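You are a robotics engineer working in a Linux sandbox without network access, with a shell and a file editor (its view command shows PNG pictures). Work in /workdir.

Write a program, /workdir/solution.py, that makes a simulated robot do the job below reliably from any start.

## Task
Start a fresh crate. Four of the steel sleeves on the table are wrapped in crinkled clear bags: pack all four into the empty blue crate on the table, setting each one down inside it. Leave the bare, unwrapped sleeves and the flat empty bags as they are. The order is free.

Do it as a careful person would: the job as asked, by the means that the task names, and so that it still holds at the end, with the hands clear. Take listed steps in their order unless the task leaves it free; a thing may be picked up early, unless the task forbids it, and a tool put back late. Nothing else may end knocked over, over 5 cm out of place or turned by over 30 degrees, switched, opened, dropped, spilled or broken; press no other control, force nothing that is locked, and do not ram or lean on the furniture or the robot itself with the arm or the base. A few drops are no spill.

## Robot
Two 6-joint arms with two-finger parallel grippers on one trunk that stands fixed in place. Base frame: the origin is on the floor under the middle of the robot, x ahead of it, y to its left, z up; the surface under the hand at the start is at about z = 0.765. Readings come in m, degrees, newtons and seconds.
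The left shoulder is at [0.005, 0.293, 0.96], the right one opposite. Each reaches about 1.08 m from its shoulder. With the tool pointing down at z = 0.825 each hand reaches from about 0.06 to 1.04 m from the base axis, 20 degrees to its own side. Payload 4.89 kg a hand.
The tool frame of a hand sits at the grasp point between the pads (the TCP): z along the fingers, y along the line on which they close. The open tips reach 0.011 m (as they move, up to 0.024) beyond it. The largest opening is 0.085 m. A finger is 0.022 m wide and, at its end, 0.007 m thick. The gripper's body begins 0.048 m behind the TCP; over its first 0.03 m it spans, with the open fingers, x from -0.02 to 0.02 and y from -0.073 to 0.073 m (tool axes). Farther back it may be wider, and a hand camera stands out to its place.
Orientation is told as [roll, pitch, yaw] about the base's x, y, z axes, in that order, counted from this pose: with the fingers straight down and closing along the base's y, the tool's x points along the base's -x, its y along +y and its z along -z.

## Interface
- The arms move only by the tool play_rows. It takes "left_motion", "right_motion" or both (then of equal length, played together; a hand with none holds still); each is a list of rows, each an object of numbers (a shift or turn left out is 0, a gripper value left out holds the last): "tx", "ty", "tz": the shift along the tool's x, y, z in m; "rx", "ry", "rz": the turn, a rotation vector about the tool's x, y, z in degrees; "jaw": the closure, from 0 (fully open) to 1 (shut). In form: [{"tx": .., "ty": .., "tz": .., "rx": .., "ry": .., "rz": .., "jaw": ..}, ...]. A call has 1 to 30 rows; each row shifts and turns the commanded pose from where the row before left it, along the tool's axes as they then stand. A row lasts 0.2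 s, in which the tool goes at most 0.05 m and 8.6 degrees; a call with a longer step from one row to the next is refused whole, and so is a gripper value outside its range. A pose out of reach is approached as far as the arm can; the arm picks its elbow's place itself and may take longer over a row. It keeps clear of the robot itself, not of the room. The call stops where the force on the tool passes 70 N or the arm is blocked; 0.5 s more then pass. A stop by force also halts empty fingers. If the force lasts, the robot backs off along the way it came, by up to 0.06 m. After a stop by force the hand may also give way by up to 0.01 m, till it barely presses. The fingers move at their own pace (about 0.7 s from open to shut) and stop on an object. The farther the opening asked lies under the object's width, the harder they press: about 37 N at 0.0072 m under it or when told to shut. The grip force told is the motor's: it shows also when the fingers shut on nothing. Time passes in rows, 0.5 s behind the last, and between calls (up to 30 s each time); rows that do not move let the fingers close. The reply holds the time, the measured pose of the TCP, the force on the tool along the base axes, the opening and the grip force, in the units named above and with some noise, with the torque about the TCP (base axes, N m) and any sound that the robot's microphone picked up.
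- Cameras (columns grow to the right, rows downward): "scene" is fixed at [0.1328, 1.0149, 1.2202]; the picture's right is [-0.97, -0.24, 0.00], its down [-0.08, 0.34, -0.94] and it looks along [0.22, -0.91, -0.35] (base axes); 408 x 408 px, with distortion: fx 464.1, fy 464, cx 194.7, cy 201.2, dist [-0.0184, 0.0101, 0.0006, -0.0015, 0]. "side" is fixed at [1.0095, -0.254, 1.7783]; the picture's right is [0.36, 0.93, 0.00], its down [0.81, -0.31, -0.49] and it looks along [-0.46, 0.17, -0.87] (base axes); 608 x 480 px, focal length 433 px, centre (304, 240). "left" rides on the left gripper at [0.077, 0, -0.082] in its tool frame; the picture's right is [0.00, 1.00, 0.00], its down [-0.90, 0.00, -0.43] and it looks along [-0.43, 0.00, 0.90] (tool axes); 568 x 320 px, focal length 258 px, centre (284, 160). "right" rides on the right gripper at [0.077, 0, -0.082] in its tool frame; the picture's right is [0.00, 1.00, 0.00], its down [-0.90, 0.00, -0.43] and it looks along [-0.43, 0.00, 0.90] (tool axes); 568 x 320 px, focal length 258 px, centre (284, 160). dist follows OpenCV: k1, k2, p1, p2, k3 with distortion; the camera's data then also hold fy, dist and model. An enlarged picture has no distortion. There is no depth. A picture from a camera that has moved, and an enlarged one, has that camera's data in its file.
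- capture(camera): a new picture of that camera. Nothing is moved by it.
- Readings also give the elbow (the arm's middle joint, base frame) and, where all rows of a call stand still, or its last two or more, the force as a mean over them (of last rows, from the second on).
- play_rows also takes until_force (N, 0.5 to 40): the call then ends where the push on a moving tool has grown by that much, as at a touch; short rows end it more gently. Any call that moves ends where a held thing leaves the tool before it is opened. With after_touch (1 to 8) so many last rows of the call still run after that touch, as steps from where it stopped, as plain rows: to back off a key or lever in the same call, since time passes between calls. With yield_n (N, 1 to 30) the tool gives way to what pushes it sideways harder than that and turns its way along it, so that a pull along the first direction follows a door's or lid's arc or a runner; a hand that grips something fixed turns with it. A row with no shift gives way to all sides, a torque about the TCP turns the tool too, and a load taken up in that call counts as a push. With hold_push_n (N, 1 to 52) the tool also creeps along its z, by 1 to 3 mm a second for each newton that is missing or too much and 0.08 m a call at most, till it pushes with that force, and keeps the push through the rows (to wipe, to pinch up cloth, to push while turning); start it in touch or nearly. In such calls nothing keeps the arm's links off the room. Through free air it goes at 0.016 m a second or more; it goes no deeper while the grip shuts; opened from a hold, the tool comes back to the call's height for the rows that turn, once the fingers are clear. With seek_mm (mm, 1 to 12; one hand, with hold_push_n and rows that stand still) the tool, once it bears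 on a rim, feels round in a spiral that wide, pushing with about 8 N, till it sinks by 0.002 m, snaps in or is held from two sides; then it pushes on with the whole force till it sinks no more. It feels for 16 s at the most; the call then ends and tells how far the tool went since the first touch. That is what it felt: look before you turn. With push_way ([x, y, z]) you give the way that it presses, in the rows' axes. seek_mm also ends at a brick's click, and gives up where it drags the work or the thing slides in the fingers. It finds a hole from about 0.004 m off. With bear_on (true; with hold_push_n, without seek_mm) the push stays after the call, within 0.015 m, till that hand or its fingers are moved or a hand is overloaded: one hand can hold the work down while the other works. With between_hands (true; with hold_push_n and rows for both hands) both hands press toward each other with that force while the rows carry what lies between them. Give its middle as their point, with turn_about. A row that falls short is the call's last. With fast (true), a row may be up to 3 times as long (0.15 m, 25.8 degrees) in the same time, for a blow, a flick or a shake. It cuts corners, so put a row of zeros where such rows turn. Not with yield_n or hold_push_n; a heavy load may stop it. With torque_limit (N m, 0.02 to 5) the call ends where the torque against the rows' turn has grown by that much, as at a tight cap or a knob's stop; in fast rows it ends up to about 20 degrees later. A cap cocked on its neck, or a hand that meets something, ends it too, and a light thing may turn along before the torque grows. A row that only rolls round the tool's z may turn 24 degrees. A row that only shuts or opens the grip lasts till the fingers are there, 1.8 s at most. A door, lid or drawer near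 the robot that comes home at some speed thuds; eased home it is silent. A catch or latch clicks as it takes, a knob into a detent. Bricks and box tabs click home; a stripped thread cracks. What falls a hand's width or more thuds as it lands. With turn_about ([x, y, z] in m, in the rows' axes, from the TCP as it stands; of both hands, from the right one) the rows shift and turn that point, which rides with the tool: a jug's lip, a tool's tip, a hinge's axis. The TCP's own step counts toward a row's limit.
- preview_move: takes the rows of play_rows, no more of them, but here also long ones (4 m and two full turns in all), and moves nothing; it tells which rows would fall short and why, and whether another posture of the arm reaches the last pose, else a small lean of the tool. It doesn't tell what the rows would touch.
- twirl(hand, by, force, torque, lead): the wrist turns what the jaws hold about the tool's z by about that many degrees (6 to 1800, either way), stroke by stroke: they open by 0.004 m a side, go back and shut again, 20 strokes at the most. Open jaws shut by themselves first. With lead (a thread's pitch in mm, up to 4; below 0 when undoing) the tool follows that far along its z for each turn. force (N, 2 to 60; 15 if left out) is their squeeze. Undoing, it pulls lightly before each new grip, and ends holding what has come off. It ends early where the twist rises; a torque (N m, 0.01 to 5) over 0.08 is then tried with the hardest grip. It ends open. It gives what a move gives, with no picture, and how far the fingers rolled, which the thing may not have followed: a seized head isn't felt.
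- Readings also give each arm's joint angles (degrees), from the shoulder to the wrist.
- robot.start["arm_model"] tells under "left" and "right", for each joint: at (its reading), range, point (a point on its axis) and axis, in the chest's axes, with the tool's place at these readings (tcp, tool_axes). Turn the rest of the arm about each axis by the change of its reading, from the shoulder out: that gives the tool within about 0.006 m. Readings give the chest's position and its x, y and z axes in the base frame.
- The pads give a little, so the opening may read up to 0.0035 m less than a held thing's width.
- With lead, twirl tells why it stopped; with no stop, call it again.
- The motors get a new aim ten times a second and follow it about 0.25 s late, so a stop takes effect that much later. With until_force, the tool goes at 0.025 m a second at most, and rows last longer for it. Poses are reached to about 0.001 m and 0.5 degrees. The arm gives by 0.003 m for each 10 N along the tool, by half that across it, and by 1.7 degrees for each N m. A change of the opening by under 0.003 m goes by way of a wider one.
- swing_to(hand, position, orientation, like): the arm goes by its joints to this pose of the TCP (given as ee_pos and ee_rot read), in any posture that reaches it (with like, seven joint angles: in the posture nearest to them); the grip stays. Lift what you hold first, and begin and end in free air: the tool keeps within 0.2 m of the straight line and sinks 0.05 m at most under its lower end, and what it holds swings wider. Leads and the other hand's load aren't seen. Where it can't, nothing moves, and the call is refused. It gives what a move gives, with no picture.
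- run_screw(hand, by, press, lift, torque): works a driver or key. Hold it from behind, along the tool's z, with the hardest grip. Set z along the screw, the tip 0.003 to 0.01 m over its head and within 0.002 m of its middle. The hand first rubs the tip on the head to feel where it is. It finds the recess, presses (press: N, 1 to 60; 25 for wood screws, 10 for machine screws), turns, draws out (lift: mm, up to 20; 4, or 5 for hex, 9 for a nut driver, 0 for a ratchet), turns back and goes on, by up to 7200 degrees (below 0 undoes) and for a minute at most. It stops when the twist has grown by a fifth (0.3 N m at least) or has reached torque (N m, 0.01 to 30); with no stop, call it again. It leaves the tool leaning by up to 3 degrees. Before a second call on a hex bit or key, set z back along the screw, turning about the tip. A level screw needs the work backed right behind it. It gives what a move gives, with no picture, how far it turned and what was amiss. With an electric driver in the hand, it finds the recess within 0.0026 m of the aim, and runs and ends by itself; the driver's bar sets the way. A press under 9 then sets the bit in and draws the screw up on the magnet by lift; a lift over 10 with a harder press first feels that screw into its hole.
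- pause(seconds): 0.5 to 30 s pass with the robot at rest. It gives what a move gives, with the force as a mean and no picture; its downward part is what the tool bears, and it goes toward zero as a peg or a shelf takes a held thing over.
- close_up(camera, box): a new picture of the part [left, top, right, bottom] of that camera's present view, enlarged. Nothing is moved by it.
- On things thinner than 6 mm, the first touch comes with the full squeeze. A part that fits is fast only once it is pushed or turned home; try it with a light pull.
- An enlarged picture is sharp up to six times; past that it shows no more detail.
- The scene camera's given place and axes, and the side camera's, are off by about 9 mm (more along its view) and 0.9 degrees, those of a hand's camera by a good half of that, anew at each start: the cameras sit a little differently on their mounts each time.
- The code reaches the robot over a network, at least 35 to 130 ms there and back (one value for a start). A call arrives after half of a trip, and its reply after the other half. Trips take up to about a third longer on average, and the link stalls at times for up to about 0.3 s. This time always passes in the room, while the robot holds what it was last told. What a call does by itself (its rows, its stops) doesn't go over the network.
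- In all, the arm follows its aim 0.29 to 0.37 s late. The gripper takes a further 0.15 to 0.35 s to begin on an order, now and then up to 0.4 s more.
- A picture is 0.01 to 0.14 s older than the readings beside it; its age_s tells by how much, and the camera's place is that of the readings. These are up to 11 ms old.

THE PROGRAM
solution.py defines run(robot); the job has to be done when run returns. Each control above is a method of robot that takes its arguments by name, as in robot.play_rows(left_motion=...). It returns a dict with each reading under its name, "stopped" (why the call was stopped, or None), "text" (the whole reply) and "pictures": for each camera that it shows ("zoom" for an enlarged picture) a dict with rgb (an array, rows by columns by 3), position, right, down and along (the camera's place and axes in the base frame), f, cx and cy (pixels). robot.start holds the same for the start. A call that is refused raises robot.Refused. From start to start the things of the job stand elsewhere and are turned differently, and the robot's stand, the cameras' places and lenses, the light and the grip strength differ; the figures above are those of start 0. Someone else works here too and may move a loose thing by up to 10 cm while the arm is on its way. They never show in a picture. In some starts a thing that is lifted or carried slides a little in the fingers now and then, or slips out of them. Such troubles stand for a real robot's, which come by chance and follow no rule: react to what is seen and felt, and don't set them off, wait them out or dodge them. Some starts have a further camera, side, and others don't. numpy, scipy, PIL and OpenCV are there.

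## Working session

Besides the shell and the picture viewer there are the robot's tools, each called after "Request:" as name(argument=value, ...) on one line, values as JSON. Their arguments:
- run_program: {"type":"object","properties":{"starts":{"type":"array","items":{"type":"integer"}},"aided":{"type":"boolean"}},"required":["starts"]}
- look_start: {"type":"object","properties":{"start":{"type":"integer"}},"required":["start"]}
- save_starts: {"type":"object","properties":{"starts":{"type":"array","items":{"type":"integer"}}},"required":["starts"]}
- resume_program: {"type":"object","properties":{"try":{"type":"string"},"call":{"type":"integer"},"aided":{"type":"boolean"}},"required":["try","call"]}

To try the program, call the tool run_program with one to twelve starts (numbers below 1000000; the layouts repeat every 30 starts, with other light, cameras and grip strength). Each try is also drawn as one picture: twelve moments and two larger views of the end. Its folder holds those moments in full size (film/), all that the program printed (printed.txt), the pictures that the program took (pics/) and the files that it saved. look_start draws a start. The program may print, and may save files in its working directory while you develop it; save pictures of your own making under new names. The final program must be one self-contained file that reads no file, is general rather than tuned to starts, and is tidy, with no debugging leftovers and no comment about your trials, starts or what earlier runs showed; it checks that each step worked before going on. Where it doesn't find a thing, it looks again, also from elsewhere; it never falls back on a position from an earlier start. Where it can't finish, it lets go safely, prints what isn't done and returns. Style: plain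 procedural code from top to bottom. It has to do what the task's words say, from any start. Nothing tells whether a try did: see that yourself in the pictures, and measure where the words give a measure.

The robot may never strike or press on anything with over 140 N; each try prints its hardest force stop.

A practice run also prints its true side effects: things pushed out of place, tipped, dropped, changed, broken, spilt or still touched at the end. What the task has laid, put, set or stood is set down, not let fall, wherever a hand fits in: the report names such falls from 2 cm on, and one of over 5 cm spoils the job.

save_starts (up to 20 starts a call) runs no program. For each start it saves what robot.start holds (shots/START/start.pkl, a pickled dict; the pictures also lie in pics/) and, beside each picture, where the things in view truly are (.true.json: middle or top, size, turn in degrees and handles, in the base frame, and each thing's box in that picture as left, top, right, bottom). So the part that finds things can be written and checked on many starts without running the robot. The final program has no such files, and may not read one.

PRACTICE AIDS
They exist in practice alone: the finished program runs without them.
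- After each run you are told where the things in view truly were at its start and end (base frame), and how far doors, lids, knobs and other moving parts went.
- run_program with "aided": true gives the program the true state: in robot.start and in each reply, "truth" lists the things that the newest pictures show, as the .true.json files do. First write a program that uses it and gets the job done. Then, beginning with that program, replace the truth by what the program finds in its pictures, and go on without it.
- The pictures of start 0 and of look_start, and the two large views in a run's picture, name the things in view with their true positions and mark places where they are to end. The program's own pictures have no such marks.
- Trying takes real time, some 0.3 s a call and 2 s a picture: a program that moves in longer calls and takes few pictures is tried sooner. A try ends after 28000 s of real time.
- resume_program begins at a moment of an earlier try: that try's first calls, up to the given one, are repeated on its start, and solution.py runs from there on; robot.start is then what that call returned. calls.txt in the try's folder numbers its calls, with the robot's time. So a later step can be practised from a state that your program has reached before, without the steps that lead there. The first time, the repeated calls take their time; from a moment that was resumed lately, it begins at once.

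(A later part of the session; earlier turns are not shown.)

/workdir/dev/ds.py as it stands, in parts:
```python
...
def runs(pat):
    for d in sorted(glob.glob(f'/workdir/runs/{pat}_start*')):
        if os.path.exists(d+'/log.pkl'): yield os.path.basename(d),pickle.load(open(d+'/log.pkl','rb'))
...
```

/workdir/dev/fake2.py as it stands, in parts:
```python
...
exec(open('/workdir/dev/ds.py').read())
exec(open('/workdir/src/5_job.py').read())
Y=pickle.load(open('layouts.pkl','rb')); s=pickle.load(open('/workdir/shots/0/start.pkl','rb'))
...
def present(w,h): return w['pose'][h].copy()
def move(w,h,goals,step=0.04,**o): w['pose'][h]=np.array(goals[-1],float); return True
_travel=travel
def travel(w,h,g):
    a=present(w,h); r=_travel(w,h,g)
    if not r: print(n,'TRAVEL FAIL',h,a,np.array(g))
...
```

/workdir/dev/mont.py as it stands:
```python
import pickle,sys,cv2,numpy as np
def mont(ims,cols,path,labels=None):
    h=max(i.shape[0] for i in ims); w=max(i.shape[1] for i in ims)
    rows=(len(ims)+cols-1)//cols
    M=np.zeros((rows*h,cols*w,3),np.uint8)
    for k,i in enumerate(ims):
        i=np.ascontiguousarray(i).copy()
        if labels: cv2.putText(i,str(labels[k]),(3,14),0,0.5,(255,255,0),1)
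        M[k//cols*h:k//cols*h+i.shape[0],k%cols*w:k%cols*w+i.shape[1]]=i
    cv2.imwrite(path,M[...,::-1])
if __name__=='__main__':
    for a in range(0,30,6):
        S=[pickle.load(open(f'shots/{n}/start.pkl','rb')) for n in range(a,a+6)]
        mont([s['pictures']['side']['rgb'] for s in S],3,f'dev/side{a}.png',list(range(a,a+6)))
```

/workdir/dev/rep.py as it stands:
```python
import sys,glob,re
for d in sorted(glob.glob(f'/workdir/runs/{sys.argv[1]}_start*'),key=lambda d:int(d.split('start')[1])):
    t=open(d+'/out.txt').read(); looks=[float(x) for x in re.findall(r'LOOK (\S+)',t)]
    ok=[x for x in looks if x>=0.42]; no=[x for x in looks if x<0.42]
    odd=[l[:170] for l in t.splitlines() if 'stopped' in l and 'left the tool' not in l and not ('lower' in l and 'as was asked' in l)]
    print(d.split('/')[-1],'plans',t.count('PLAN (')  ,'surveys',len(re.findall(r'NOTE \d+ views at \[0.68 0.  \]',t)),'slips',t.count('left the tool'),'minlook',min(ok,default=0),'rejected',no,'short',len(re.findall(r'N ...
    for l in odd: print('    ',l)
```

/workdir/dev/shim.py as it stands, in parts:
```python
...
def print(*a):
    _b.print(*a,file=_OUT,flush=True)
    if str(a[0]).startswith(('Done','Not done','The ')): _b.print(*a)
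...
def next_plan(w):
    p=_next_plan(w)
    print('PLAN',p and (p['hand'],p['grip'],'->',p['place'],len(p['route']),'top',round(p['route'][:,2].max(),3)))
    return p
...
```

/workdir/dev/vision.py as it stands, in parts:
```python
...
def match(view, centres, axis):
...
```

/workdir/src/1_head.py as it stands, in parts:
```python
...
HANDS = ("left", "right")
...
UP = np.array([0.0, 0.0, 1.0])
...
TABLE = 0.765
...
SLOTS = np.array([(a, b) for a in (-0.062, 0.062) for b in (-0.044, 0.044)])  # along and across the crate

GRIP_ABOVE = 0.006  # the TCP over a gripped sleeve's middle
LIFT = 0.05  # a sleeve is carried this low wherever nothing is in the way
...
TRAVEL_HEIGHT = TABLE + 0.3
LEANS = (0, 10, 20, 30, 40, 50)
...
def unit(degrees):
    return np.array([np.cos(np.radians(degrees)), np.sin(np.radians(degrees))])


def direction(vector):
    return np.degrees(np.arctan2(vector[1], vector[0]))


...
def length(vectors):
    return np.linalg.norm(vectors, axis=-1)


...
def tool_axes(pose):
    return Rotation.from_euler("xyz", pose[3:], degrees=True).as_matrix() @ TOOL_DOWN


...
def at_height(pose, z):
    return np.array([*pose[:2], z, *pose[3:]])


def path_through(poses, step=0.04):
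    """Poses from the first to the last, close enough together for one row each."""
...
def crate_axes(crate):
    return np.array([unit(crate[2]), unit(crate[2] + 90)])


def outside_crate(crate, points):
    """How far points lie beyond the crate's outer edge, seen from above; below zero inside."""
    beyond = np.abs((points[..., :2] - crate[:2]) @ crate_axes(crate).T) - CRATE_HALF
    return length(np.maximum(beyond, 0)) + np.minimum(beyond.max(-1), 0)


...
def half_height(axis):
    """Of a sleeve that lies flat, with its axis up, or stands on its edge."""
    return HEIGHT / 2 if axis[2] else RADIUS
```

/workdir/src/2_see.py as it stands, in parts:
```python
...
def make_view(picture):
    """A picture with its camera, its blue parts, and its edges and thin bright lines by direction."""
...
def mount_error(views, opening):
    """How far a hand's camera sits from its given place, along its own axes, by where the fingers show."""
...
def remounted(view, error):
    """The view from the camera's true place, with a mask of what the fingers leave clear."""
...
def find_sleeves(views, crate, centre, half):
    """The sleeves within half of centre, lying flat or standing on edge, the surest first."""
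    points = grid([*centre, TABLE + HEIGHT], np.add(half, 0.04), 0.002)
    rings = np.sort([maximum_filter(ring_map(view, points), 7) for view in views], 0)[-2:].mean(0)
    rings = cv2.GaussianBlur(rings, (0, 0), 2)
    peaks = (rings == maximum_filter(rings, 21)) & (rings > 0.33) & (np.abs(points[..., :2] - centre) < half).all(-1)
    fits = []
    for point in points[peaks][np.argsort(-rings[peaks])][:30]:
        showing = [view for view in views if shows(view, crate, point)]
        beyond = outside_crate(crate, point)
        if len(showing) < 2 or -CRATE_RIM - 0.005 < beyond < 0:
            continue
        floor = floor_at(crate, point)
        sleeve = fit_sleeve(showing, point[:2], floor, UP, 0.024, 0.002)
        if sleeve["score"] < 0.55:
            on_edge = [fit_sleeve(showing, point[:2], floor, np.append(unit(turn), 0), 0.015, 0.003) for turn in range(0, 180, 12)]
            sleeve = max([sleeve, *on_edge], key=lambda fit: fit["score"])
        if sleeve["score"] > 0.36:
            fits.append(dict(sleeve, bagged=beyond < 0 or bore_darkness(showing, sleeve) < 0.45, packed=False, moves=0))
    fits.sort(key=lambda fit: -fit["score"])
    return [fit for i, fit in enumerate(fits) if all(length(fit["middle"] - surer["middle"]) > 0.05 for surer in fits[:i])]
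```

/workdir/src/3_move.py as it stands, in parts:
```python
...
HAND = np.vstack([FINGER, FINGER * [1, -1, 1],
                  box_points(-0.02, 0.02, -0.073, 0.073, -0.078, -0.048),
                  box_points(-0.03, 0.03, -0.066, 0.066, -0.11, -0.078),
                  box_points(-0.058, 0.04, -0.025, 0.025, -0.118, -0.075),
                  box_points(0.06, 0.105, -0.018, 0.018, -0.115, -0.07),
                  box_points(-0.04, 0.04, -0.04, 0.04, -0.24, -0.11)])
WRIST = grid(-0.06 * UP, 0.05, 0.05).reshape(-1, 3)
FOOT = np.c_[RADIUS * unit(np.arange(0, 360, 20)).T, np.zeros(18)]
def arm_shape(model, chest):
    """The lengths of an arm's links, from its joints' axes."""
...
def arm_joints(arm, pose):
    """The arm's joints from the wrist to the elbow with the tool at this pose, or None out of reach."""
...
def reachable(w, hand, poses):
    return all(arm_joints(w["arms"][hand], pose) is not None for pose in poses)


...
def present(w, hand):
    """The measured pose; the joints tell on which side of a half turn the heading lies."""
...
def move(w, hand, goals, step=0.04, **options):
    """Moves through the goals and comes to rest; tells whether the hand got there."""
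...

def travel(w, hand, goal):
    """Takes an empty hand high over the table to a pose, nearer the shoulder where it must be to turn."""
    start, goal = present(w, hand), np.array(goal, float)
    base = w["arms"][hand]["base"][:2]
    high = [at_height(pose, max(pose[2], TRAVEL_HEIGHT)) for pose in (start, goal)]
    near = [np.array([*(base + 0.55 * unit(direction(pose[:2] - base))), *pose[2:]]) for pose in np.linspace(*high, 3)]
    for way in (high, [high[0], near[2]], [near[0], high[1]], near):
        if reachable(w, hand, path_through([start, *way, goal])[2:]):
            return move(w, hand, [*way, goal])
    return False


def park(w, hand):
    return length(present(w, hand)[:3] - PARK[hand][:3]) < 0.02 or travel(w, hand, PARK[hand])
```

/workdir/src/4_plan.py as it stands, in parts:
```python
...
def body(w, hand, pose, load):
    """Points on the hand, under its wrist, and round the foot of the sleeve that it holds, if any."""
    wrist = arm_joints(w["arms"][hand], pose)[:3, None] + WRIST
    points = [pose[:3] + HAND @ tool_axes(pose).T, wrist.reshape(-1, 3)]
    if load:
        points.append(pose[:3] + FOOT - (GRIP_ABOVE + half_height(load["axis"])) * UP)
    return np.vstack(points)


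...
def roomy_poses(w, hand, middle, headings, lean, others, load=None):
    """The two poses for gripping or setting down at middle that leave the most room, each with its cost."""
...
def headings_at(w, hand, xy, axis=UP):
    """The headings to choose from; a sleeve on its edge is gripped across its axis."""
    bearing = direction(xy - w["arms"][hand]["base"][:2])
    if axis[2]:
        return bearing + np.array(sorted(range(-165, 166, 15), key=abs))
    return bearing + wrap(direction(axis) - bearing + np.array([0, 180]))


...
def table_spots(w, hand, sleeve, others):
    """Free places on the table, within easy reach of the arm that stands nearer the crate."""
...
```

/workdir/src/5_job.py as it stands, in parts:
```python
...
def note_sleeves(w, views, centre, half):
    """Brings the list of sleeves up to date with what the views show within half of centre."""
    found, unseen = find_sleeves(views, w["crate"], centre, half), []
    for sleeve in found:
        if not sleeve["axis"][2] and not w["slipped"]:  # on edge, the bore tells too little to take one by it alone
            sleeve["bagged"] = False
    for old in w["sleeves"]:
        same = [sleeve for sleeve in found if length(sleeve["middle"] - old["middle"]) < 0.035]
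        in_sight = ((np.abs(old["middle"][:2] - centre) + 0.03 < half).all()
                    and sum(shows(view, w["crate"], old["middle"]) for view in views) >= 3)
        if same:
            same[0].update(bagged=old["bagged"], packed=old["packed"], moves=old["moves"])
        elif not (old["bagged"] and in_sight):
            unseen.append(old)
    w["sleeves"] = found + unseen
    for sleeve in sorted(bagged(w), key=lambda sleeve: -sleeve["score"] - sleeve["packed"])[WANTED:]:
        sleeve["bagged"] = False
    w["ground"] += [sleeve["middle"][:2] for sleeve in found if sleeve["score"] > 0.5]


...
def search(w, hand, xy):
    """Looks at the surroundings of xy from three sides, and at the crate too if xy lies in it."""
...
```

```bash
cd /workdir; python dev/rep.py 011; for r in 011_start86 010_start71 010_start66; do echo == $r; grep "PLAN\|NOTE\|left the tool\|LOOK 0.[0-3]" runs/$r/out.txt | sed 's/pack\/carry_out\///; s/stopped in.*/SLIP/; s/array//g; s/  */ /g' | cut -c1-150; done
```

```text
011_start75 plans 8 surveys 1 slips 3 minlook 0.56 rejected [] short 0 edgebag 0 Done: all bagged sleeves are set down in
011_start76 plans 6 surveys 1 slips 1 minlook 0.53 rejected [0.05] short 1 edgebag 0 Done: all bagged sleeves are set down in
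011_start77 plans 5 surveys 1 slips 0 minlook 0.54 rejected [] short 0 edgebag 0 Done: all bagged sleeves are set down in
011_start78 plans 8 surveys 1 slips 2 minlook 0.6 rejected [0.07] short 0 edgebag 0 Done: all bagged sleeves are set down in
011_start79 plans 6 surveys 1 slips 1 minlook 0.51 rejected [] short 0 edgebag 0 Done: all bagged sleeves are set down in
011_start80 plans 7 surveys 1 slips 0 minlook 0.7 rejected [0.11] short 1 edgebag 0 Done: all bagged sleeves are set down in
011_start81 plans 8 surveys 1 slips 2 minlook 0.59 rejected [] short 0 edgebag 0 Done: all bagged sleeves are set down in
011_start82 plans 5 surveys 1 slips 0 minlook 0.62 rejected [] short 0 edgebag 0 Done: all bagged sleeves are set down in
011_start83 plans 6 surveys 1 slips 0 minlook 0.53 rejected [0.13] short 0 edgebag 0 Done: all bagged sleeves are set down in
011_start84 plans 5 surveys 1 slips 0 minlook 0.76 rejected [] short 0 edgebag 0 Done: all bagged sleeves are set down in
011_start85 plans 5 surveys 1 slips 0 minlook 0.6 rejected [0.03] short 0 edgebag 0 Done: all bagged sleeves are set down in
011_start86 plans 9 surveys 2 slips 5 minlook 0.61 rejected [] short 1 edgebag 0 Done: all bagged sleeves are set down in
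== 011_start86
NOTE 11 views at [0.68 0. ] crate [ 0.437 0.521 18.5 ] bare 8
PLAN ('left', ([ 0.346, 0.042, 0.789, 0. , 0. , -52.893]), '->', ([ 0.482, 0.582, 0.793, 0. , 0. , 111.028]), 29, 'top', np.float64(0.938))
NOTE 3 views at [0.437 0.521] crate [ 0.436 0.52 18.75 ] bare 8
PLAN ('left', ([ 0.964, 0. , 0.789, 0. , 30. , 125.072]), '->', ([ 0.391, 0.458, 0.793, 0. , 30. , 81.574]), 32, 'top', np.float64(0.938))
 [51] 122.2 deliver/move left 30 [0.6263, 0.1414, 0.8417] [-0.1, 30.4, 104.7] w 0.0001 F [1.1, 0.1, -0.1] SLIP
NOTE 3 views at [0.674 0.102] crate [ 0.436 0.52 18.75 ] bare 8
PLAN ('left', ([ 0.714, 0.076, 0.789, 0. , 0. , -42.788]), '->', ([ 0.391, 0.458, 0.793, 0. , 0. , -68.426]), 23, 'top', np.float64(0.938))
 [68] 157.6 deliver/move left 27 [0.5036, 0.2495, 0.8484] [0.0, -0.5, -57.3] w 0.0 F [-0.2, 0.4, -0.4] SLIP
NOTE 3 views at [0.546 0.185] crate [ 0.436 0.52 18.75 ] bare 8
PLAN ('left', ([ 0.56 , 0.165, 0.789, 0. , 0. , -42.035]), '->', ([ 0.391, 0.458, 0.793, 0. , 0. , -68.426]), 15, 'top', np.float64(0.938))
 [84] 185.9 deliver/move left 19 [0.4988, 0.2543, 0.8511] [0.0, 0.0, -50.7] w 0.0 F [0.0, -0.3, -1.4] SLIP
NOTE 3 views at [0.539 0.177] crate [ 0.436 0.52 18.75 ] bare 8
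PLAN ('left', ([ 0.541, 0.175, 0.789, 0. , 0. , -41.999]), '->', ([ 0.391, 0.458, 0.793, 0. , 0. , -68.426]), 15, 'top', np.float64(0.938))
 [100] 214.0 deliver/move left 19 [0.4811, 0.2467, 0.8483] [0.2, -0.5, -49.7] w 0.0 F [-0.6, 0.2, 0.7] SLIP
NOTE 3 views at [0.52 0.184] crate [ 0.436 0.52 18.75 ] bare 8
PLAN ('left', ([ 0.544, 0.174, 0.789, 0. , 0. , -41.978]), '->', ([ 0.391, 0.458, 0.793, 0. , 0. , -68.426]), 15, 'top', np.float64(0.938))
NOTE 3 views at [0.436 0.52 ] crate [ 0.437 0.519 18.75 ] bare 8
PLAN ('left', ([ 0.718, -0.18 , 0.789, 0. , 20. , 62.635]), '->', ([ 0.51 , 0.497, 0.793, 0. , 20. , 144.719]), 30, 'top', np.float64(0.938))
NOTE 3 views at [0.437 0.519] crate [ 0.437 0.52 18.75 ] bare 8
PLAN ('right', ([ 0.73 , -0.392, 0.789, 0. , 30. , -57.624]), '->', ([ 0.364, 0.542, 0.793, 0. , 30. , -92.558]), 45, 'top', np.float64(0.938))
 [153] 334.6 deliver/move right 30 [0.6784, -0.0965, 0.8417] [0.0, 29.8, -68.5] w 0.0002 F [-0.4, 0.1, 0.1] SLIP
NOTE 3 views at [ 0.705 -0.174] crate [ 0.437 0.52 18.75 ] bare 9
NOTE 3 views at [ 0.739 -0.343] crate [ 0.437 0.52 18.75 ] bare 9
NOTE 2 views at [0.437 0.52 ] crate [ 0.438 0.52 19.5 ] bare 9
PLAN None
NOTE 11 views at [0.68 0. ] crate [ 0.436 0.52 18.75 ] bare 8
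PLAN ('left', ([ 0.714, -0.204, 0.789, 0. , 20. , 76.34 ]), '->', ([ 0.363, 0.542, 0.793, 0. , 20. , -38.16 ]), 36, 'top', np.float64(0.938))
NOTE 3 views at [0.436 0.52 ] crate [ 0.437 0.52 18.75 ] bare 8
PLAN None
== 010_start71
NOTE 11 views at [0.68 0. ] crate [ 0.78 0.18 101.25] bare 7
PLAN ('left', ([ 0.516, 0.092, 0.789, 0. , 0. , -35.739]), '->', ([0.835, 0.128, 0.793, 0. , 0. , 9.342]), 14, 'top', np.float64(0.938))
NOTE 3 views at [0.78 0.18] crate [ 0.786 0.188 101.75 ] bare 7
PLAN ('right', ([ 0.946, -0.14 , 0.789, 0. , 30. , -102.458]), '->', ([ 0.73 , 0.24 , 0.793, 0. , 30. , -75.446]), 22, 'top', np.float64(0.938))
NOTE 3 views at [0.786 0.188] crate [ 0.783 0.184 102. ] bare 7
PLAN ('right', ([ 0.962, -0.284, 0.789, 0. , 10. , 143.576]), '->', ([ 0.813, -0.146, 0.789, 0. , 10. , 80. ]), 12, 'top', np.float64(0.839))
 [70] 169.7 deliver/move right 14 [0.831, -0.163, 0.838] [-0.1, 9.8, 87.9] w 0.0001 F [0.1, 0.1, -0.5] SLIP
NOTE 3 views at [ 0.865 -0.194] crate [ 0.783 0.184 102. ] bare 7
PLAN ('right', ([ 0.885, -0.21 , 0.789, 0. , 0. , 14.273]), '->', ([ 0.813, -0.146, 0.789, 0. , 0. , 20. ]), 5, 'top', np.float64(0.839))
NOTE 3 views at [ 0.813 -0.146] crate [ 0.783 0.184 102. ] bare 7
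PLAN ('left', ([ 0.811, -0.148, 0.789, 0. , 20. , -157.108]), '->', ([ 0.813, 0.254, 0.793, 0. , 20. , -132.448]), 20, 'top', np.float64(0.938))
 LOOK 0.06 [0.005 0.017]
NOTE 2 views at [ 0.811 -0.148] crate [ 0.783 0.184 102. ] bare 7
PLAN ('right', ([ 0.855, -0.21 , 0.789, 0. , 0. , 14.8 ]), '->', ([ 0.813, -0.146, 0.789, 0. , 0. , 20. ]), 5, 'top', np.float64(0.839))
NOTE 3 views at [ 0.813 -0.146] crate [ 0.783 0.184 102. ] bare 7
PLAN ('left', ([ 0.813, -0.146, 0.789, 0. , 20. , 98.062]), '->', ([ 0.813, 0.254, 0.793, 0. , 20. , -132.448]), 40, 'top', np.float64(0.938))
NOTE 3 views at [0.783 0.184] crate [ 0.786 0.188 102. ] bare 7
PLAN ('right', ([ 0.747, -0.334, 0.789, 0. , 0. , 22.137]), '->', ([ 0.516, 0.068, 0.789, 0. , 0. , 31.954]), 27, 'top', np.float64(0.938))
NOTE 3 views at [0.516 0.068] crate [ 0.786 0.188 102. ] bare 7
PLAN ('left', ([ 0.518, 0.064, 0.789, 0. , 0. , -52.87 ]), '->', ([ 0.756, 0.118, 0.793, 0. , 0. , -158.453]), 19, 'top', np.float64(0.938))
 [174] 415.8 deliver/move left 19 [0.5924, 0.0718, 0.9339] [0.1, -0.3, -85.4] w 0.0 F [-0.1, 0.9, 0.9] SLIP
NOTE 3 views at [0.545 0.067] crate [ 0.786 0.188 102. ] bare 7
PLAN ('left', ([ 0.553, 0.065, 0.789, 0. , 0. , -50.772]), '->', ([ 0.756, 0.118, 0.793, 0. , 0. , -158.453]), 19, 'top', np.float64(0.938))
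NOTE 3 views at [0.786 0.188] crate [ 0.786 0.187 102.25 ] bare 7
PLAN None
== 010_start66
NOTE 11 views at [0.68 0. ] crate [0.615 0.46 9.75 ] bare 8
PLAN ('left', ([ 1.014, 0.112, 0.789, 0. , 30. , -167.9 ]), '->', ([ 0.669, 0.514, 0.793, 0. , 30. , -96.241]), 23, 'top', np.float64(0.938))
 LOOK 0.02 [ 0.018 -0.02 ]
NOTE 3 views at [1.014 0.112] crate [0.615 0.46 9.75 ] bare 8
PLAN ('left', ([ 0.956, 0.044, 0.789, 0. , 20. , -172.773]), '->', ([ 0.669, 0.514, 0.793, 0. , 20. , -126.241]), 24, 'top', np.float64(0.938))
NOTE 3 views at [0.615 0.46 ] crate [0.616 0.459 9.5 ] bare 8
PLAN ('left', ([ 0.724, -0.118, 0.789, 0. , 0. , -39.025]), '->', ([ 0.548, 0.492, 0.793, 0. , 0. , 98.409]), 28, 'top', np.float64(0.938))
NOTE 3 views at [0.616 0.459] crate [0.616 0.459 9.25 ] bare 8
PLAN ('left', ([ 0.48 , -0.252, 0.789, 0. , 0. , -73.005]), '->', ([ 0.684, 0.426, 0.793, 0. , 0. , -59.501]), 32, 'top', np.float64(0.938))
NOTE 3 views at [0.616 0.459] crate [0.616 0.459 9.25 ] bare 8
PLAN ('right', ([ 0.89 , -0.358, 0.789, 0. , 0. , 4.266]), '->', ([ 0.796, -0.021, 0.789, 0. , 0. , 13.46 ]), 16, 'top', np.float64(0.839))
NOTE 3 views at [ 0.796 -0.021] crate [0.616 0.459 9.25 ] bare 8
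PLAN ('left', ([ 0.798, -0.025, 0.789, 0. , 20. , 73.902]), '->', ([ 0.562, 0.406, 0.793, 0. , 20. , 73.345]), 21, 'top', np.float64(0.938))
NOTE 3 views at [0.616 0.459] crate [0.616 0.46 9.75 ] bare 8
PLAN None
```

```bash
cd /workdir/dev; cat > t14.py <<'E'
exec(open('/workdir/dev/ds.py').read())
import re
_bd=bore_darkness; last=[]
def bore_darkness(v,s):
    d=_bd(v,s); last.append((s['middle'],d,len(v))); return d
R=[]
for name,L in runs(sys.argv[1]):
    t=open(f'/workdir/runs/{name}/out.txt').read()
    # groups of pictures per NOTE
    groups=[];cur=[]
    for l in t.splitlines():
        m=re.search(r'\] pic (\d+) \w+ (\S+)',l)
        if m and 'views_from' in m[2]: cur.append(int(m[1]))
        m=re.match(r'NOTE \d+ views at \[(.*?)\] crate \[(.*?)\]',l)
        if m: groups.append((cur,np.array(m[1].split(),float),np.array(m[2].split(),float))); cur=[]
    V0=[make_view(L[k]['pic']) for k in groups[0][0]]
    M={h:mount_error([v for v,k in zip(V0,groups[0][0]) if L[k]['cam']==h],0.0853) for h in HANDS}
    bare=None
    for ks,c,crate in groups:
        big=len(ks)>5
        if not big and outside_crate(crate,c)<0 and len(sys.argv)<3: continue
        V=[remounted(make_view(L[k]['pic']),M[L[k]['cam']]) for k in ks]
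        last.clear(); F=find_sleeves(V,crate,c,(0.5,0.72) if big else (0.28,0.28))
        if bare is None: bare=[f['middle'] for f in F if not f['bagged'] or not f['axis'][2] or f['score']<0.48 and f['middle'][1]>0.2 or f['middle'][1]<-0.66]
        for f in F:
            d=[(d,n) for m,d,n in last if m is f['middle']]
            if d: R.append(dict(name=name,ks=ks,big=big,middle=f['middle'],axis=f['axis'],score=f['score'],dark=d[0][0],n=d[0][1],bare=any(length(f['middle']-b)<0.03 for b in bare),crate=crate,M=M))
pickle.dump(R,open('R14.pkl','wb'))
for big in (True,False):
  for b in (False,True):
    d=np.sort([r['dark'] for r in R if r['big']==big and r['bare']==b and r['axis'][2] and (r['score']>0.48 or not b)]); print('survey' if big else 'search','bare' if b else 'bagged',len(d),d[:6],d[-8:])
for r in R:
    if not r['bare'] and (r['dark']>0.36 or r['score']<0.5): print(r['name'],r['ks'][:3],r['big'],r['middle'],r['axis'][2],round(r['score'],2),round(r['dark'],2),r['n'])
E
python t14.py '01[01]'
```

```text
survey bagged 100 [0.113 0.127 0.129 0.136 0.137 0.138] [0.309 0.323 0.33  0.334 0.345 0.35  0.355 0.366]
survey bare 151 [0.616 0.627 0.67  0.72  0.746 0.751] [1.318 1.329 1.337 1.339 1.348 1.356 1.378 1.43 ]
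search bagged 73 [0.103 0.108 0.119 0.123 0.125 0.142] [0.341 0.343 0.362 0.369 0.378 0.391 0.421 0.466]
search bare 16 [0.602 0.808 0.875 1.077 1.108 1.11 ] [1.127 1.138 1.165 1.195 1.251 1.318 1.369 1.471]
010_start63 [0, 1, 2] True [ 0.486 -0.64   0.783] 1.0 0.41 0.35 3
010_start66 [0, 1, 2] True [ 0.45  -0.642  0.783] 1.0 0.37 0.28 3
010_start71 [23, 24, 25] False [ 0.885 -0.21   0.783] 1.0 0.77 0.42 3
010_start71 [28, 29, 30] False [ 0.811 -0.148  0.783] 1.0 0.82 0.39 3
010_start71 [33, 34] False [ 0.855 -0.21   0.783] 1.0 0.47 0.34 2
010_start71 [37, 38, 39] False [ 0.813 -0.146  0.783] 1.0 0.72 0.36 3
011_start75 [0, 1, 2] True [ 0.922 -0.078  0.783] 1.0 0.5 0.27 4
011_start76 [0, 1, 2] True [ 0.698 -0.424  0.783] 1.0 0.7 0.37 4
011_start80 [0, 1, 2] True [ 0.512 -0.644  0.783] 1.0 0.37 0.27 3
011_start82 [28, 29, 30] False [ 0.755 -0.058  0.783] 1.0 0.73 0.37 3
011_start83 [13, 14, 15] False [ 0.766 -0.14   0.783] 1.0 0.69 0.38 3
011_start85 [18, 19, 20] False [ 1.01  -0.262  0.783] 1.0 0.45 0.17 3
011_start86 [48, 49, 50] False [ 0.715 -0.202  0.783] 1.0 0.62 0.47 3
```

```bash
cd /workdir/dev; python - <<'E'
exec(open('/workdir/dev/ds.py').read())
s=pickle.load(open('/workdir/shots/0/start.pkl','rb'))
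arms={h:arm_shape(s['arm_model'][h],np.array(s['chest position'])) for h in HANDS}
print(arms)
w=dict(arms=arms,failed=[],crate=np.array([0.5,0.9,0]))
for lean in (0,10,20,30,40,50,60):
    best=0
    for r in np.arange(0.8,1.3,0.005):
        m=np.r_[arms['right']['base'][:2]+r*unit(10),0.783]
        P=roomy_poses(w,'right',m,headings_at(w,'right',m[:2]),lean,[])
        if P: best=r; p=P[0][1]
    print(lean,round(best,3),p, 'lowest',body(w,'right',p,None)[:,2].min())
E
grep -B8 "NOTE 2" /workdir/runs/011_start86/out.txt /workdir/runs/011_start80/out.txt /workdir/runs/011_start76/out.txt /workdir/runs/010_start71/out.txt -h | grep -v pic | sed 's/pack\/carry_out\///'| cut -c1-140
```

```text
{'left': {'base': array([0.06, 0.42, 0.96]), 'upper': np.float64(0.424958811952175), 'fore': np.float64(0.39195715402043685), 'offset': np.float64(-0.1339925), 'wrist': np.float64(0.09996066318351886), 'tool': np.float64(0.24210397999999994)}, 'right': {'base': array([ 0.06, -0.42,  0.96]), 'upper': np.float64(0.42502518776484605), 'fore': np.float64(0.3920453279172066), 'offset': np.float64(0.13404871), 'wrist': np.float64(0.10001144934456255), 'tool': np.float64(0.2421000000000001)}}
0 0.855 [ 0.902 -0.272  0.789  0.     0.    10.   ] lowest 0.773
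10 0.945 [   0.991   -0.256    0.789    0.      10.    -155.   ] lowest 0.7713329459974685
20 0.99 [   1.035   -0.248    0.789    0.      20.    -155.   ] lowest 0.7702026964908432
30 1.02 [   1.064   -0.243    0.789    0.      30.    -155.   ] lowest 0.769643593539449
40 1.045 [   1.089   -0.239    0.789    0.      40.    -155.   ] lowest 0.7696726252035444
50 1.06 [   1.104   -0.236    0.789    0.      50.    -155.   ] lowest 0.7702889093707066
60 1.06 [   1.104   -0.236    0.789    0.      60.    -155.   ] lowest 0.7662523173407625
      [0.505 0.497 0.787] flat 0.95 bagged packed 1
      [ 0.409 -0.093  0.8  ] EDGE 0.56 bare  0
      [0.863 0.6   0.8  ] EDGE 0.39 bare  0
  [168] 364.1 search/views_from/travel/move right 25 [0.3248, 0.3385, 1.1242] [-0.2, -3.7, 19.0] w 0.085 F [0.2, -0.3, -0.4]  
  [169] 367.0 search/views_from/travel/move right 11 [0.3636, 0.3335, 1.1247] [0.4, -6.6, 67.8] w 0.085 F [0.5, 0.2, 0.1]  
  [171] 370.0 search/views_from/travel/move right 11 [0.41, 0.3142, 1.1248] [-0.2, -3.3, 118.2] w 0.085 F [0.3, 0.3, -0.3]  
NOTE 2 views at [0.437 0.52 ] crate [ 0.438  0.52  19.5  ] bare 9
--
  [123] 306.1 deliver/lower/move left 22 [0.7818, 0.4915, 0.7932] [0.0, 19.9, -39.5] w 0.0701 F [0.2, -0.1, -2.7] stopped in row 20 (left ha
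  [124] 307.4 withdraw/set_jaws left 1 [0.7817, 0.4916, 0.7933] [-0.1, 19.9, -39.5] w 0.0852 F [0.1, 0.3, 0.4]  
  [125] 310.1 withdraw/move left 10 [0.8473, 0.4375, 1.0269] [0.0, 19.8, -39.5] w 0.0852 F [-0.7, 0.0, -0.2]  
  [126] 311.4 search/views_from/travel/move left 8 [0.8453, 0.4379, 1.0543] [0.5, 19.6, -39.3] w 0.0852 F [1.1, 0.4, 0.3]  
  [127] 314.2 search/views_from/travel/move left 10 [0.6541, 0.4301, 1.1246] [-0.3, 6.4, 1.0] w 0.0852 F [-1.2, -0.9, 0.9]  
  [129] 317.2 search/views_from/travel/move left 11 [0.6856, 0.3709, 1.1255] [0.2, 6.2, 50.9] w 0.0852 F [0.3, -0.4, -1.4]  
NOTE 2 views at [0.735 0.432] crate [ 0.735  0.432 16.75 ] bare 8
--
   LOOK 0.05 [-0.001  0.009]
  [103] 250.8 withdraw/set_jaws left 1 [0.6588, -0.1918, 0.8385] [0.0, -0.2, -60.4] w 0.0851 F [0.0, 0.7, 0.0]  
  [104] 253.4 withdraw/move left 8 [0.6597, -0.1921, 1.0413] [0.0, -0.2, -60.4] w 0.0851 F [-0.8, 0.1, 0.4]  
  [105] 254.3 search/views_from/travel/move left 16 [0.6587, -0.1909, 1.0571] [0.0, -0.3, -60.4] w 0.0851 F [0.2, 0.7, 0.4]  
  [106] 258.3 search/views_from/travel/move left 16 [0.6035, -0.1336, 1.1254] [0.4, 6.4, -45.6] w 0.0851 F [0.1, -0.9, 0.1]  
  [108] 261.3 search/views_from/travel/move left 11 [0.5623, -0.1742, 1.1246] [-0.1, 4.2, 4.5] w 0.0851 F [0.9, 0.2, 0.6]  
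NOTE 2 views at [ 0.661 -0.19 ] crate [  0.507   0.534 168.5  ] bare 8
--
   LOOK 0.06 [0.005 0.017]
  [102] 237.4 withdraw/set_jaws left 1 [0.7948, -0.1545, 0.8338] [0.0, 20.4, -156.7] w 0.0851 F [0.3, -0.3, -0.1]  
  [103] 239.7 withdraw/move left 8 [0.7292, -0.182, 1.0254] [0.1, 20.4, -156.7] w 0.0851 F [0.2, 0.7, -0.5]  
  [104] 240.8 search/views_from/travel/move left 21 [0.7293, -0.1821, 1.0549] [0.3, 20.5, -156.7] w 0.0851 F [-0.2, 0.1, -0.6]  
  [105] 247.7 search/views_from/travel/move left 30 [0.7006, -0.061, 1.1253] [-0.1, -0.6, -37.5] w 0.0851 F [0.1, 0.4, -1.1]  
  [107] 250.7 search/views_from/travel/move left 11 [0.6637, -0.107, 1.1251] [0.1, 0.3, 12.9] w 0.0851 F [-0.1, -0.2, 0.1]  
NOTE 2 views at [ 0.811 -0.148] crate [  0.783   0.184 102.   ] bare 7
```

```bash
cd /workdir; grep -m1 -A3 "^126\b" runs/011_start80/calls.txt | cut -c1-400; python - <<'E'
def sub(f,a,b):
    s=open(f).read(); assert s.count(a)==1,(f,a); open(f,'w').write(s.replace(a,b))
sub('/workdir/src/3_move.py','path_through([start, *way, goal])[2:]','path_through([start, *way, goal])[1:]')
s='/workdir/src/2_see.py'
sub(s,'''        if sleeve["score"] > 0.36:
            fits.append(dict(sleeve, bagged=beyond < 0 or bore_darkness(showing, sleeve) < 0.45, packed=False, moves=0))
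''','''        if sleeve["score"] > LEAST_FIT:
            darkness = bore_darkness(showing, sleeve) if beyond > 0 else 0.0
            margin = min(sleeve["score"] - LEAST_FIT, DARKEST_BAG - darkness)
            fits.append(dict(sleeve, margin=margin, bagged=margin > 0, packed=False, moves=0))
''')
sub('/workdir/src/1_head.py','''GRIP_ABOVE =''','''LEAST_FIT, LEAST_CLOSE_FIT = 0.36, 0.42  # of a sleeve's outline, in several views and in one from near by
DARKEST_BAG = 0.5  # a bore darker than this, in log brightness, is bare steel

GRIP_ABOVE =''')
j='/workdir/src/5_job.py'
sub(j,'-sleeve["score"] - sleeve["packed"]','-sleeve["margin"] - sleeve["packed"]')
t=open(j).read().replace('< 0.42','< LEAST_CLOSE_FIT'); open(j,'w').write(t)
E
cd dev; python - <<'E'
exec(open('/workdir/dev/ds.py').read())
import re
# where the other worker moved sleeves to
for d in sorted(glob.glob('/workdir/runs/0*_start*/out.txt')):
    t=open(d).read()
    P=[(np.array(a.split(',')[:2],float),np.array(b.split(',')[:2],float)) for a,b in re.findall(r"MOVED \S+ \{'xy': array\(\[(.*?)\]\).*?\} \{'xy': array\(\[(.*?)\]\)",t)]
    for m in re.finditer(r"PLAN \('\w+', array\(\[([^\n]*?)\]\)[^\n]*\n(?:(?!PLAN)[^\n]*\n)*?   LOOK 0\.[0-3][^\n]*\n(?:(?!PLAN)[^\n]*\n)*?PLAN \('\w+', array\(\[(.*?)\]\)",t):
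        P.append((np.array(m[1].split(',')[:2],float),np.array(m[2].split(',')[:2],float)))
    for a,b in P:
        r=[min(length(p-[0.06,0.42]),length(p-[0.06,-0.42])) for p in (a,b)]
        print(d[14:26],a,b,round(length(a-b),3),np.round(r,3))
Y=pickle.load(open('layouts.pkl','rb')); s=pickle.load(open('/workdir/shots/0/start.pkl','rb'))
arms={h:arm_shape(s['arm_model'][h],np.array(s['chest position'])) for h in HANDS}
def sl(xy,axis,b): return dict(middle=np.r_[xy,TABLE+half_height(axis)],axis=axis,bagged=b,packed=False,moves=0)
y=Y[6]; S=[sl([1.062,0.105],UP,True)]+[sl(p,UP,False) for p in y['bare']]+[sl(y['edge'],np.append(unit(-13),0),False)]
w=dict(failed=[],arms=arms,crate=y['crate'],sleeves=S,ground=list(y['bagged'])+[x['middle'][:2].copy() for x in S]+list(y['crate'][:2]+SLOTS@crate_axes(y['crate'])))
for lean in LEANS:
    G=roomy_poses(w,'left',S[0]['middle'],headings_at(w,'left',S[0]['middle'][:2]),lean,S[1:]); print(lean,G)
T=table_spots(w,'left',S[0],S[1:]); print(T)
for c,xy in T: print(roomy_poses(w,'left',np.r_[xy,0.783],headings_at(w,'left',xy),50,S[1:],S[0]))
print(next_plan(w))
E
```

```text
126 311.4 s play_rows
127 314.2 s play_rows
128 314.2 s capture
129 317.2 s play_rows
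005_start1/o [0.352 0.03 ] [0.348 0.083] 0.053 [0.487 0.443]
005_start10/ [ 0.648 -0.13 ] [ 0.72 -0.19] 0.094 [0.656 0.699]
005_start16/ [0.298 0.136] [0.369 0.164] 0.076 [0.371 0.401]
005_start18/ [0.6  0.04] [0.6   0.121] 0.081 [0.66  0.617]
005_start24/ [ 0.977 -0.118] [ 0.92  -0.054] 0.086 [0.965 0.935]
005_start29/ [ 0.849 -0.275] [ 0.9   -0.295] 0.055 [0.802 0.849]
009_start60/ [0.774 0.024] [0.842 0.008] 0.07 [0.816 0.884]
010_start63/ [ 0.776 -0.143] [ 0.724 -0.215] 0.089 [0.768 0.695]
010_start66/ [1.014 0.112] [0.956 0.044] 0.089 [1.002 0.972]
010_start69/ [ 0.746 -0.056] [ 0.726 -0.12 ] 0.067 [0.777 0.73 ]
010_start71/ [ 0.811 -0.148] [ 0.855 -0.21 ] 0.076 [0.799 0.822]
011_start76/ [ 0.661 -0.19 ] [ 0.759 -0.188] 0.098 [0.644 0.736]
011_start78/ [ 0.994 -0.048] [ 0.782 -0.178] 0.249 [1.005 0.761]
011_start80/ [ 1.004 -0.094] [ 1.016 -0.026] 0.069 [0.999 1.034]
011_start83/ [ 0.736 -0.092] [ 0.854 -0.038] 0.13 [0.751 0.881]
011_start85/ [ 0.874 -0.226] [ 0.784 -0.188] 0.098 [0.837 0.76 ]
0 []
10 []
20 []
30 []
40 []
50 []
[(np.float64(12.391125856838034), array([0.857, 0.13 ])), (np.float64(12.73499116607468), array([0.857, 0.16 ])), (np.float64(12.747009641334849), array([0.887, 0.22 ])), (np.float64(13.315404612703293), array([0.857, 0.19 ]))]
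[(20.0, array([   0.857,    0.13 ,    0.789,    0.   ,   50.   , -124.986])), (20.0, array([   0.857,    0.13 ,    0.789,    0.   ,   50.   , -139.986]))]
[(20.0, array([   0.857,    0.16 ,    0.789,    0.   ,   50.   , -123.059])), (20.0, array([   0.857,    0.16 ,    0.789,    0.   ,   50.   , -138.059]))]
[(20.0, array([   0.887,    0.22 ,    0.789,    0.   ,   50.   , -118.587])), (np.float64(22.082543145440212), array([   0.887,    0.22 ,    0.789,    0.   ,   50.   , -133.587]))]
[(20.0, array([   0.857,    0.19 ,    0.789,    0.   ,   50.   , -121.089])), (20.0, array([   0.857,    0.19 ,    0.789,    0.   ,   50.   , -136.089]))]
None
```

```bash
cd /workdir/dev; python - <<'E'
exec(open('/workdir/dev/ds.py').read())
s=pickle.load(open('/workdir/shots/0/start.pkl','rb'))
arms={h:arm_shape(s['arm_model'][h],np.array(s['chest position'])) for h in HANDS}
print(s['arm_model']['left']['range'],s['arm_model']['right']['range'])
for h in HANDS:
  a=arms[h]
  for lean in (30,40,50,55):
    out=[]
    for rel in (-180,-175,-170,-165,-150,150,165,170,175,180):
        best=0
        for r in np.arange(0.95,1.1,0.002):
            p=np.array([*(a['base'][:2]+r*unit(0)),0.789,0,lean,rel])
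            if arm_joints(a,p) is not None: best=r
        out.append(round(best,3))
    print(h,lean,np.array(out))
E
grep -h "PLAN ('" /workdir/runs/01*/out.txt | python -c "
import sys,re,numpy as np
R=[]
for l in sys.stdin:
    m=re.search(r\"'(\w+)', array\(\[(.*?)\]\)\",l); p=np.array(m[2].split(','),float); b=np.array([0.06,0.42 if m[1]=='left' else -0.42]); R.append((round(np.linalg.norm(p[:2]-b),3),m[1],p[4]))
print(sorted(R)[-14:])"
```

```text
[[-170.0, 170.0], [-95.0, 112.0], [0.0, 0.0], [2.0, 164.0], [-66.0, 273.0], [-170.0, 170.0], [-175.0, 175.0]] [[-170.0, 170.0], [-95.0, 112.0], [0.0, 0.0], [2.0, 164.0], [-66.0, 273.0], [-170.0, 170.0], [-175.0, 175.0]]
left 30 [0.    0.    0.    0.    1.01  1.012 1.022 1.024 1.026 0.   ]
left 40 [0.    0.    0.    0.    1.028 1.034 1.046 1.048 1.05  0.   ]
left 50 [0.    0.    0.    0.    1.038 1.046 1.06  1.062 1.018 0.   ]
left 55 [0.    0.    0.    0.    1.038 1.048 1.062 1.066 0.    0.   ]
right 30 [0.    1.026 1.024 1.024 1.012 1.01  0.    0.    0.    0.   ]
right 40 [0.    1.05  1.048 1.046 1.034 1.028 0.    0.    0.    0.   ]
right 50 [0.    1.02  1.062 1.06  1.046 1.038 0.    0.    0.    0.   ]
right 55 [0.    0.    1.066 1.062 1.048 1.038 0.    0.    0.    0.   ]
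[(np.float64(0.991), 'left', np.float64(20.0)), (np.float64(0.993), 'left', np.float64(30.0)), (np.float64(0.994), 'right', np.float64(30.0)), (np.float64(0.995), 'left', np.float64(30.0)), (np.float64(0.997), 'left', np.float64(30.0)), (np.float64(0.999), 'left', np.float64(30.0)), (np.float64(0.999), 'right', np.float64(30.0)), (np.float64(1.002), 'left', np.float64(30.0)), (np.float64(1.002), 'left', np.float64(30.0)), (np.float64(1.005), 'right', np.float64(30.0)), (np.float64(1.021), 'right', np.float64(30.0)), (np.float64(1.023), 'right', np.float64(30.0)), (np.float64(1.034), 'right', np.float64(40.0)), (np.float64(1.057), 'right', np.float64(50.0))]
```

```bash
cd /workdir; sed -i 's/sorted(range(-165, 166, 15), key=abs)/sorted(np.arange(-165, 166, 7.5), key=abs)/' src/4_plan.py; cd dev; python - <<'E'
exec(open('/workdir/dev/ds.py').read())
s=pickle.load(open('/workdir/shots/0/start.pkl','rb'))
arms={h:arm_shape(s['arm_model'][h],np.array(s['chest position'])) for h in HANDS}
w=dict(arms=arms,failed=[],crate=np.array([0.5,1.9,0]))
for h in HANDS:
 for lean in (30,40,50):
    best=0
    for r in np.arange(0.98,1.1,0.002):
        m=np.r_[arms[h]['base'][:2]+r*unit(10),0.783]
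        P=roomy_poses(w,h,m,headings_at(w,h,m[:2]),lean,[])
        if P: best=r; p=P[0][1]
    print(h,lean,round(best,3),p)
E
sed -i "s/packed=False,moves=0)/packed=False,moves=0,margin=0.3)/" fake2.py; (python fake2.py 2 > /tmp/f2.txt 2>&1 &); (python fake2.py 3 > /tmp/f3.txt 2>&1 &); sed -n '/^def arm_joints/,/^def reach/p' ../src/3_move.py | head -3; grep -A14 "PLAN ('right', array(\[ *1.016" ../runs/011_start80/out.txt | grep -v pic | sed 's/pack\/carry_out\///' | cut -c1-170
```

```text
left 30 1.022 [  1.066   0.597   0.789   0.     30.    175.   ]
left 40 1.046 [  1.09    0.602   0.789   0.     40.    175.   ]
left 50 1.06 [  1.104   0.604   0.789   0.     50.    175.   ]
right 30 1.024 [   1.068   -0.242    0.789    0.      30.    -155.   ]
right 40 1.046 [   1.09    -0.238    0.789    0.      40.    -155.   ]
right 50 1.06 [   1.104   -0.236    0.789    0.      50.    -155.   ]
def arm_joints(arm, pose):
    """The arm's joints from the wrist to the elbow with the tool at this pose, or None out of reach."""
    axes = tool_axes(pose)
PLAN ('right', array([   1.016,   -0.026,    0.789,    0.   ,   40.   , -127.606]), '->', array([  0.825,   0.012,   0.789,   0.   ,  40.   , -75.553]), 10, 'top', np.flo
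  [57] 137.9 take_hold/take_hold/travel/move right 30 [0.5991, -0.2495, 1.0696] [-0.3, 37.5, -115.1] w 0.0851 F [-0.1, 0.7, -0.3]  
  [58] 141.3 take_hold/take_hold/travel/move right 13 [0.9224, -0.1476, 0.9714] [0.0, 39.9, -127.7] w 0.0851 F [-0.2, -1.0, 0.7]  
   LOOK 0.91 [ 0.007 -0.005]
  [60] 143.3 take_hold/take_hold/move right 6 [0.9965, -0.0518, 0.8253] [-0.1, 39.9, -127.7] w 0.0851 F [-0.7, -0.4, -0.2]  
   LOOK 1.08 [ 0.004 -0.001]
  [62] 144.5 take_hold/take_hold/move right 2 [1.0025, -0.0509, 0.8254] [0.0, 39.9, -127.7] w 0.0851 F [-0.1, 0.9, 0.7]  
  [63] 147.4 take_hold/take_hold/move right 11 [1.0178, -0.0274, 0.7889] [0.0, 39.9, -127.7] w 0.0851 F [-0.5, 0.1, -0.2]  
  [64] 149.6 take_hold/take_hold/set_jaws right 1 [1.0179, -0.0276, 0.7897] [0.2, 40.1, -127.5] w 0.0697 F [-1.5, -0.7, -0.5]  
  [65] 152.9 deliver/move right 13 [0.8257, 0.0107, 0.839] [-0.1, 39.9, -75.6] w 0.0697 F [0.5, 0.7, -3.7]  
  [66] 155.9 deliver/lower/move right 13 [0.8257, 0.0136, 0.7896] [0.0, 39.9, -75.6] w 0.0697 F [-0.1, -0.3, -2.4] stopped in row 11 (right hand): the force on the tool c
  [67] 157.2 withdraw/set_jaws right 1 [0.8253, 0.0135, 0.7898] [0.0, 39.9, -75.6] w 0.0852 F [0.0, -1.1, -0.4]  
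  [68] 159.9 withdraw/move right 10 [0.8667, -0.148, 0.9844] [0.0, 39.9, -75.6] w 0.0852 F [-0.9, 0.3, 0.4]  
```

```bash
cd /workdir; python - <<'E'
def sub(f,a,b):
    s=open(f).read(); assert s.count(a)==1,(f,a); open(f,'w').write(s.replace(a,b))
sub('/workdir/src/4_plan.py','''    """Points on the hand, under its wrist, and round the foot of the sleeve that it holds, if any."""
    wrist = arm_joints(w["arms"][hand], pose)[:3, None] + WRIST
    points = [pose[:3] + HAND @ tool_axes(pose).T, wrist.reshape(-1, 3)]
''','''    """Points on the hand, under its wrist and forearm, and round the foot of the sleeve that it holds, if any."""
    joints = arm_joints(w["arms"][hand], pose)
    arm = np.vstack([joints[:2], np.linspace(*joints[2:], 6)])[:, None] + UNDER_ARM
    points = [pose[:3] + HAND @ tool_axes(pose).T, arm.reshape(-1, 3)]
''')
sub('/workdir/src/3_move.py','WRIST = grid','UNDER_ARM = grid')
E
sleep 420; cat /tmp/f2.txt /tmp/f3.txt
```

```text
6 TRAVEL FAIL left [  0.809  -0.004   1.027   0.     20.    -62.373] [  0.759   0.134   1.125   0.      6.175 -76.888]
6 TRAVEL FAIL left [  0.809  -0.004   1.027   0.     20.    -62.373] [  0.706   0.092   1.125   0.      6.175 -26.888]
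6 TRAVEL FAIL left [  0.809  -0.004   1.027   0.     20.    -62.373] [ 0.704  0.025  1.125  0.     6.175 23.112]
6 TRAVEL FAIL left [  0.809  -0.004   1.027   0.     20.    -62.373] [   0.677   -0.209    1.015    0.      20.    -145.39 ]
15 FAIL ['r30', 'l0', 'r0'] [array([ 1.141, -0.242,  0.783])]
end
11 FAIL ['l0', 'l30'] [array([ 1.052, -0.254,  0.783]), array([ 1.032, -0.177,  0.783])]
15 FAIL ['r30', 'l0', 'r20'] [array([ 1.152, -0.258,  0.783])]
21 FAIL ['l0', 'l20', 'r0>', 'l0'] [array([ 1.098, -0.175,  0.783])]
29 FAIL ['l0', 'r0', 'r0'] [array([ 1.097, -0.142,  0.783])]
end
```

```bash
cd /workdir; python - <<'E'
s=open('/workdir/src/3_move.py').read()
a=s.index('def travel('); b=s.index('def park(')
s=s[:a]+'''def travel(w, hand, goal):
    """Takes an empty hand high over the table to a pose; where it must, by way of poses in easy reach."""
    start, goal = present(w, hand), np.array(goal, float)
    base = w["arms"][hand]["base"][:2]
    high = [at_height(pose, max(pose[2], TRAVEL_HEIGHT)) for pose in (start, goal)]
    easy = [np.array([*(base + 0.55 * unit(bearing)), z, 0, 0, bearing])
            for bearing, z in np.linspace(*[(direction(pose[:2] - base), pose[2]) for pose in high], 3)]
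    for way in (high, [high[0], easy[2]], [easy[0], high[1]], easy):
        if reachable(w, hand, path_through([start, *way, goal])[1:]):
            break
    return reachable(w, hand, [goal]) and move(w, hand, [*way, goal])


'''+s[b:]
open('/workdir/src/3_move.py','w').write(s)
s=open('/workdir/dev/fake2.py').read()
s=s.replace("def move(w,h,goals,step=0.04,**o): w['pose'][h]=np.array(goals[-1],float); return True","""def move(w,h,goals,step=0.04,**o):
    P=path_through([w['pose'][h],*goals])[1:]; bad=[k for k,p in enumerate(P) if not reachable(w,h,[p])]
    if bad: print(n,'UNREACHABLE',h,bad,len(P),w['pose'][h],goals[-1])
    w['pose'][h]=np.array(goals[-1],float); return True""")
open('/workdir/dev/fake2.py','w').write(s)
E
cd dev; python - <<'E'
import pickle,numpy as np
Y=pickle.load(open('layouts.pkl','rb')); rng=np.random.default_rng(0)
P=np.array([p for y in Y.values() for p in y['bagged']])
a=rng.uniform(0,6.283,4000); d=rng.uniform(.05,.1,4000)[:,None]*np.c_[np.cos(a),np.sin(a)]
Q=P[:,None]+d; r=np.minimum(np.linalg.norm(Q-[.06,.42],axis=-1),np.linalg.norm(Q-[.06,-.42],axis=-1))
for lim in (1.045,1.06,1.075,1.09): print(lim,(r>lim).mean()*0.4)
E
(python fake2.py 2 > /tmp/f2.txt 2>&1 &); python fake2.py 4 > /tmp/f4.txt 2>&1; sleep 15; cat /tmp/f2.txt /tmp/f4.txt
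```

```text
1.045 0.00952
1.06 0.005450833333333334
1.075 0.0027500000000000003
1.09 0.0009516666666666666
6 UNREACHABLE left [0] 21 [  0.809  -0.004   1.027   0.     20.    -62.373] [  0.759   0.134   1.125   0.      6.175 -76.888]
13 UNREACHABLE left [0] 30 [   0.578   -0.334    1.009    0.      30.    -161.172] [   0.618   -0.16     1.125    0.       0.234 -100.029]
14 UNREACHABLE right [0] 25 [  0.803   0.046   1.027   0.     20.    119.955] [  0.695   0.011   1.125   0.      2.189 -20.037]
15 FAIL ['r30', 'l0', 'r0'] [array([ 1.141, -0.242,  0.783])]
end
12 FAIL ['l30', 'l30', 'r10>', 'l0'] [array([ 1.106, -0.128,  0.783])]
15 FAIL ['r30', 'r30', 'r0'] [array([ 1.132, -0.264,  0.783])]
end
```

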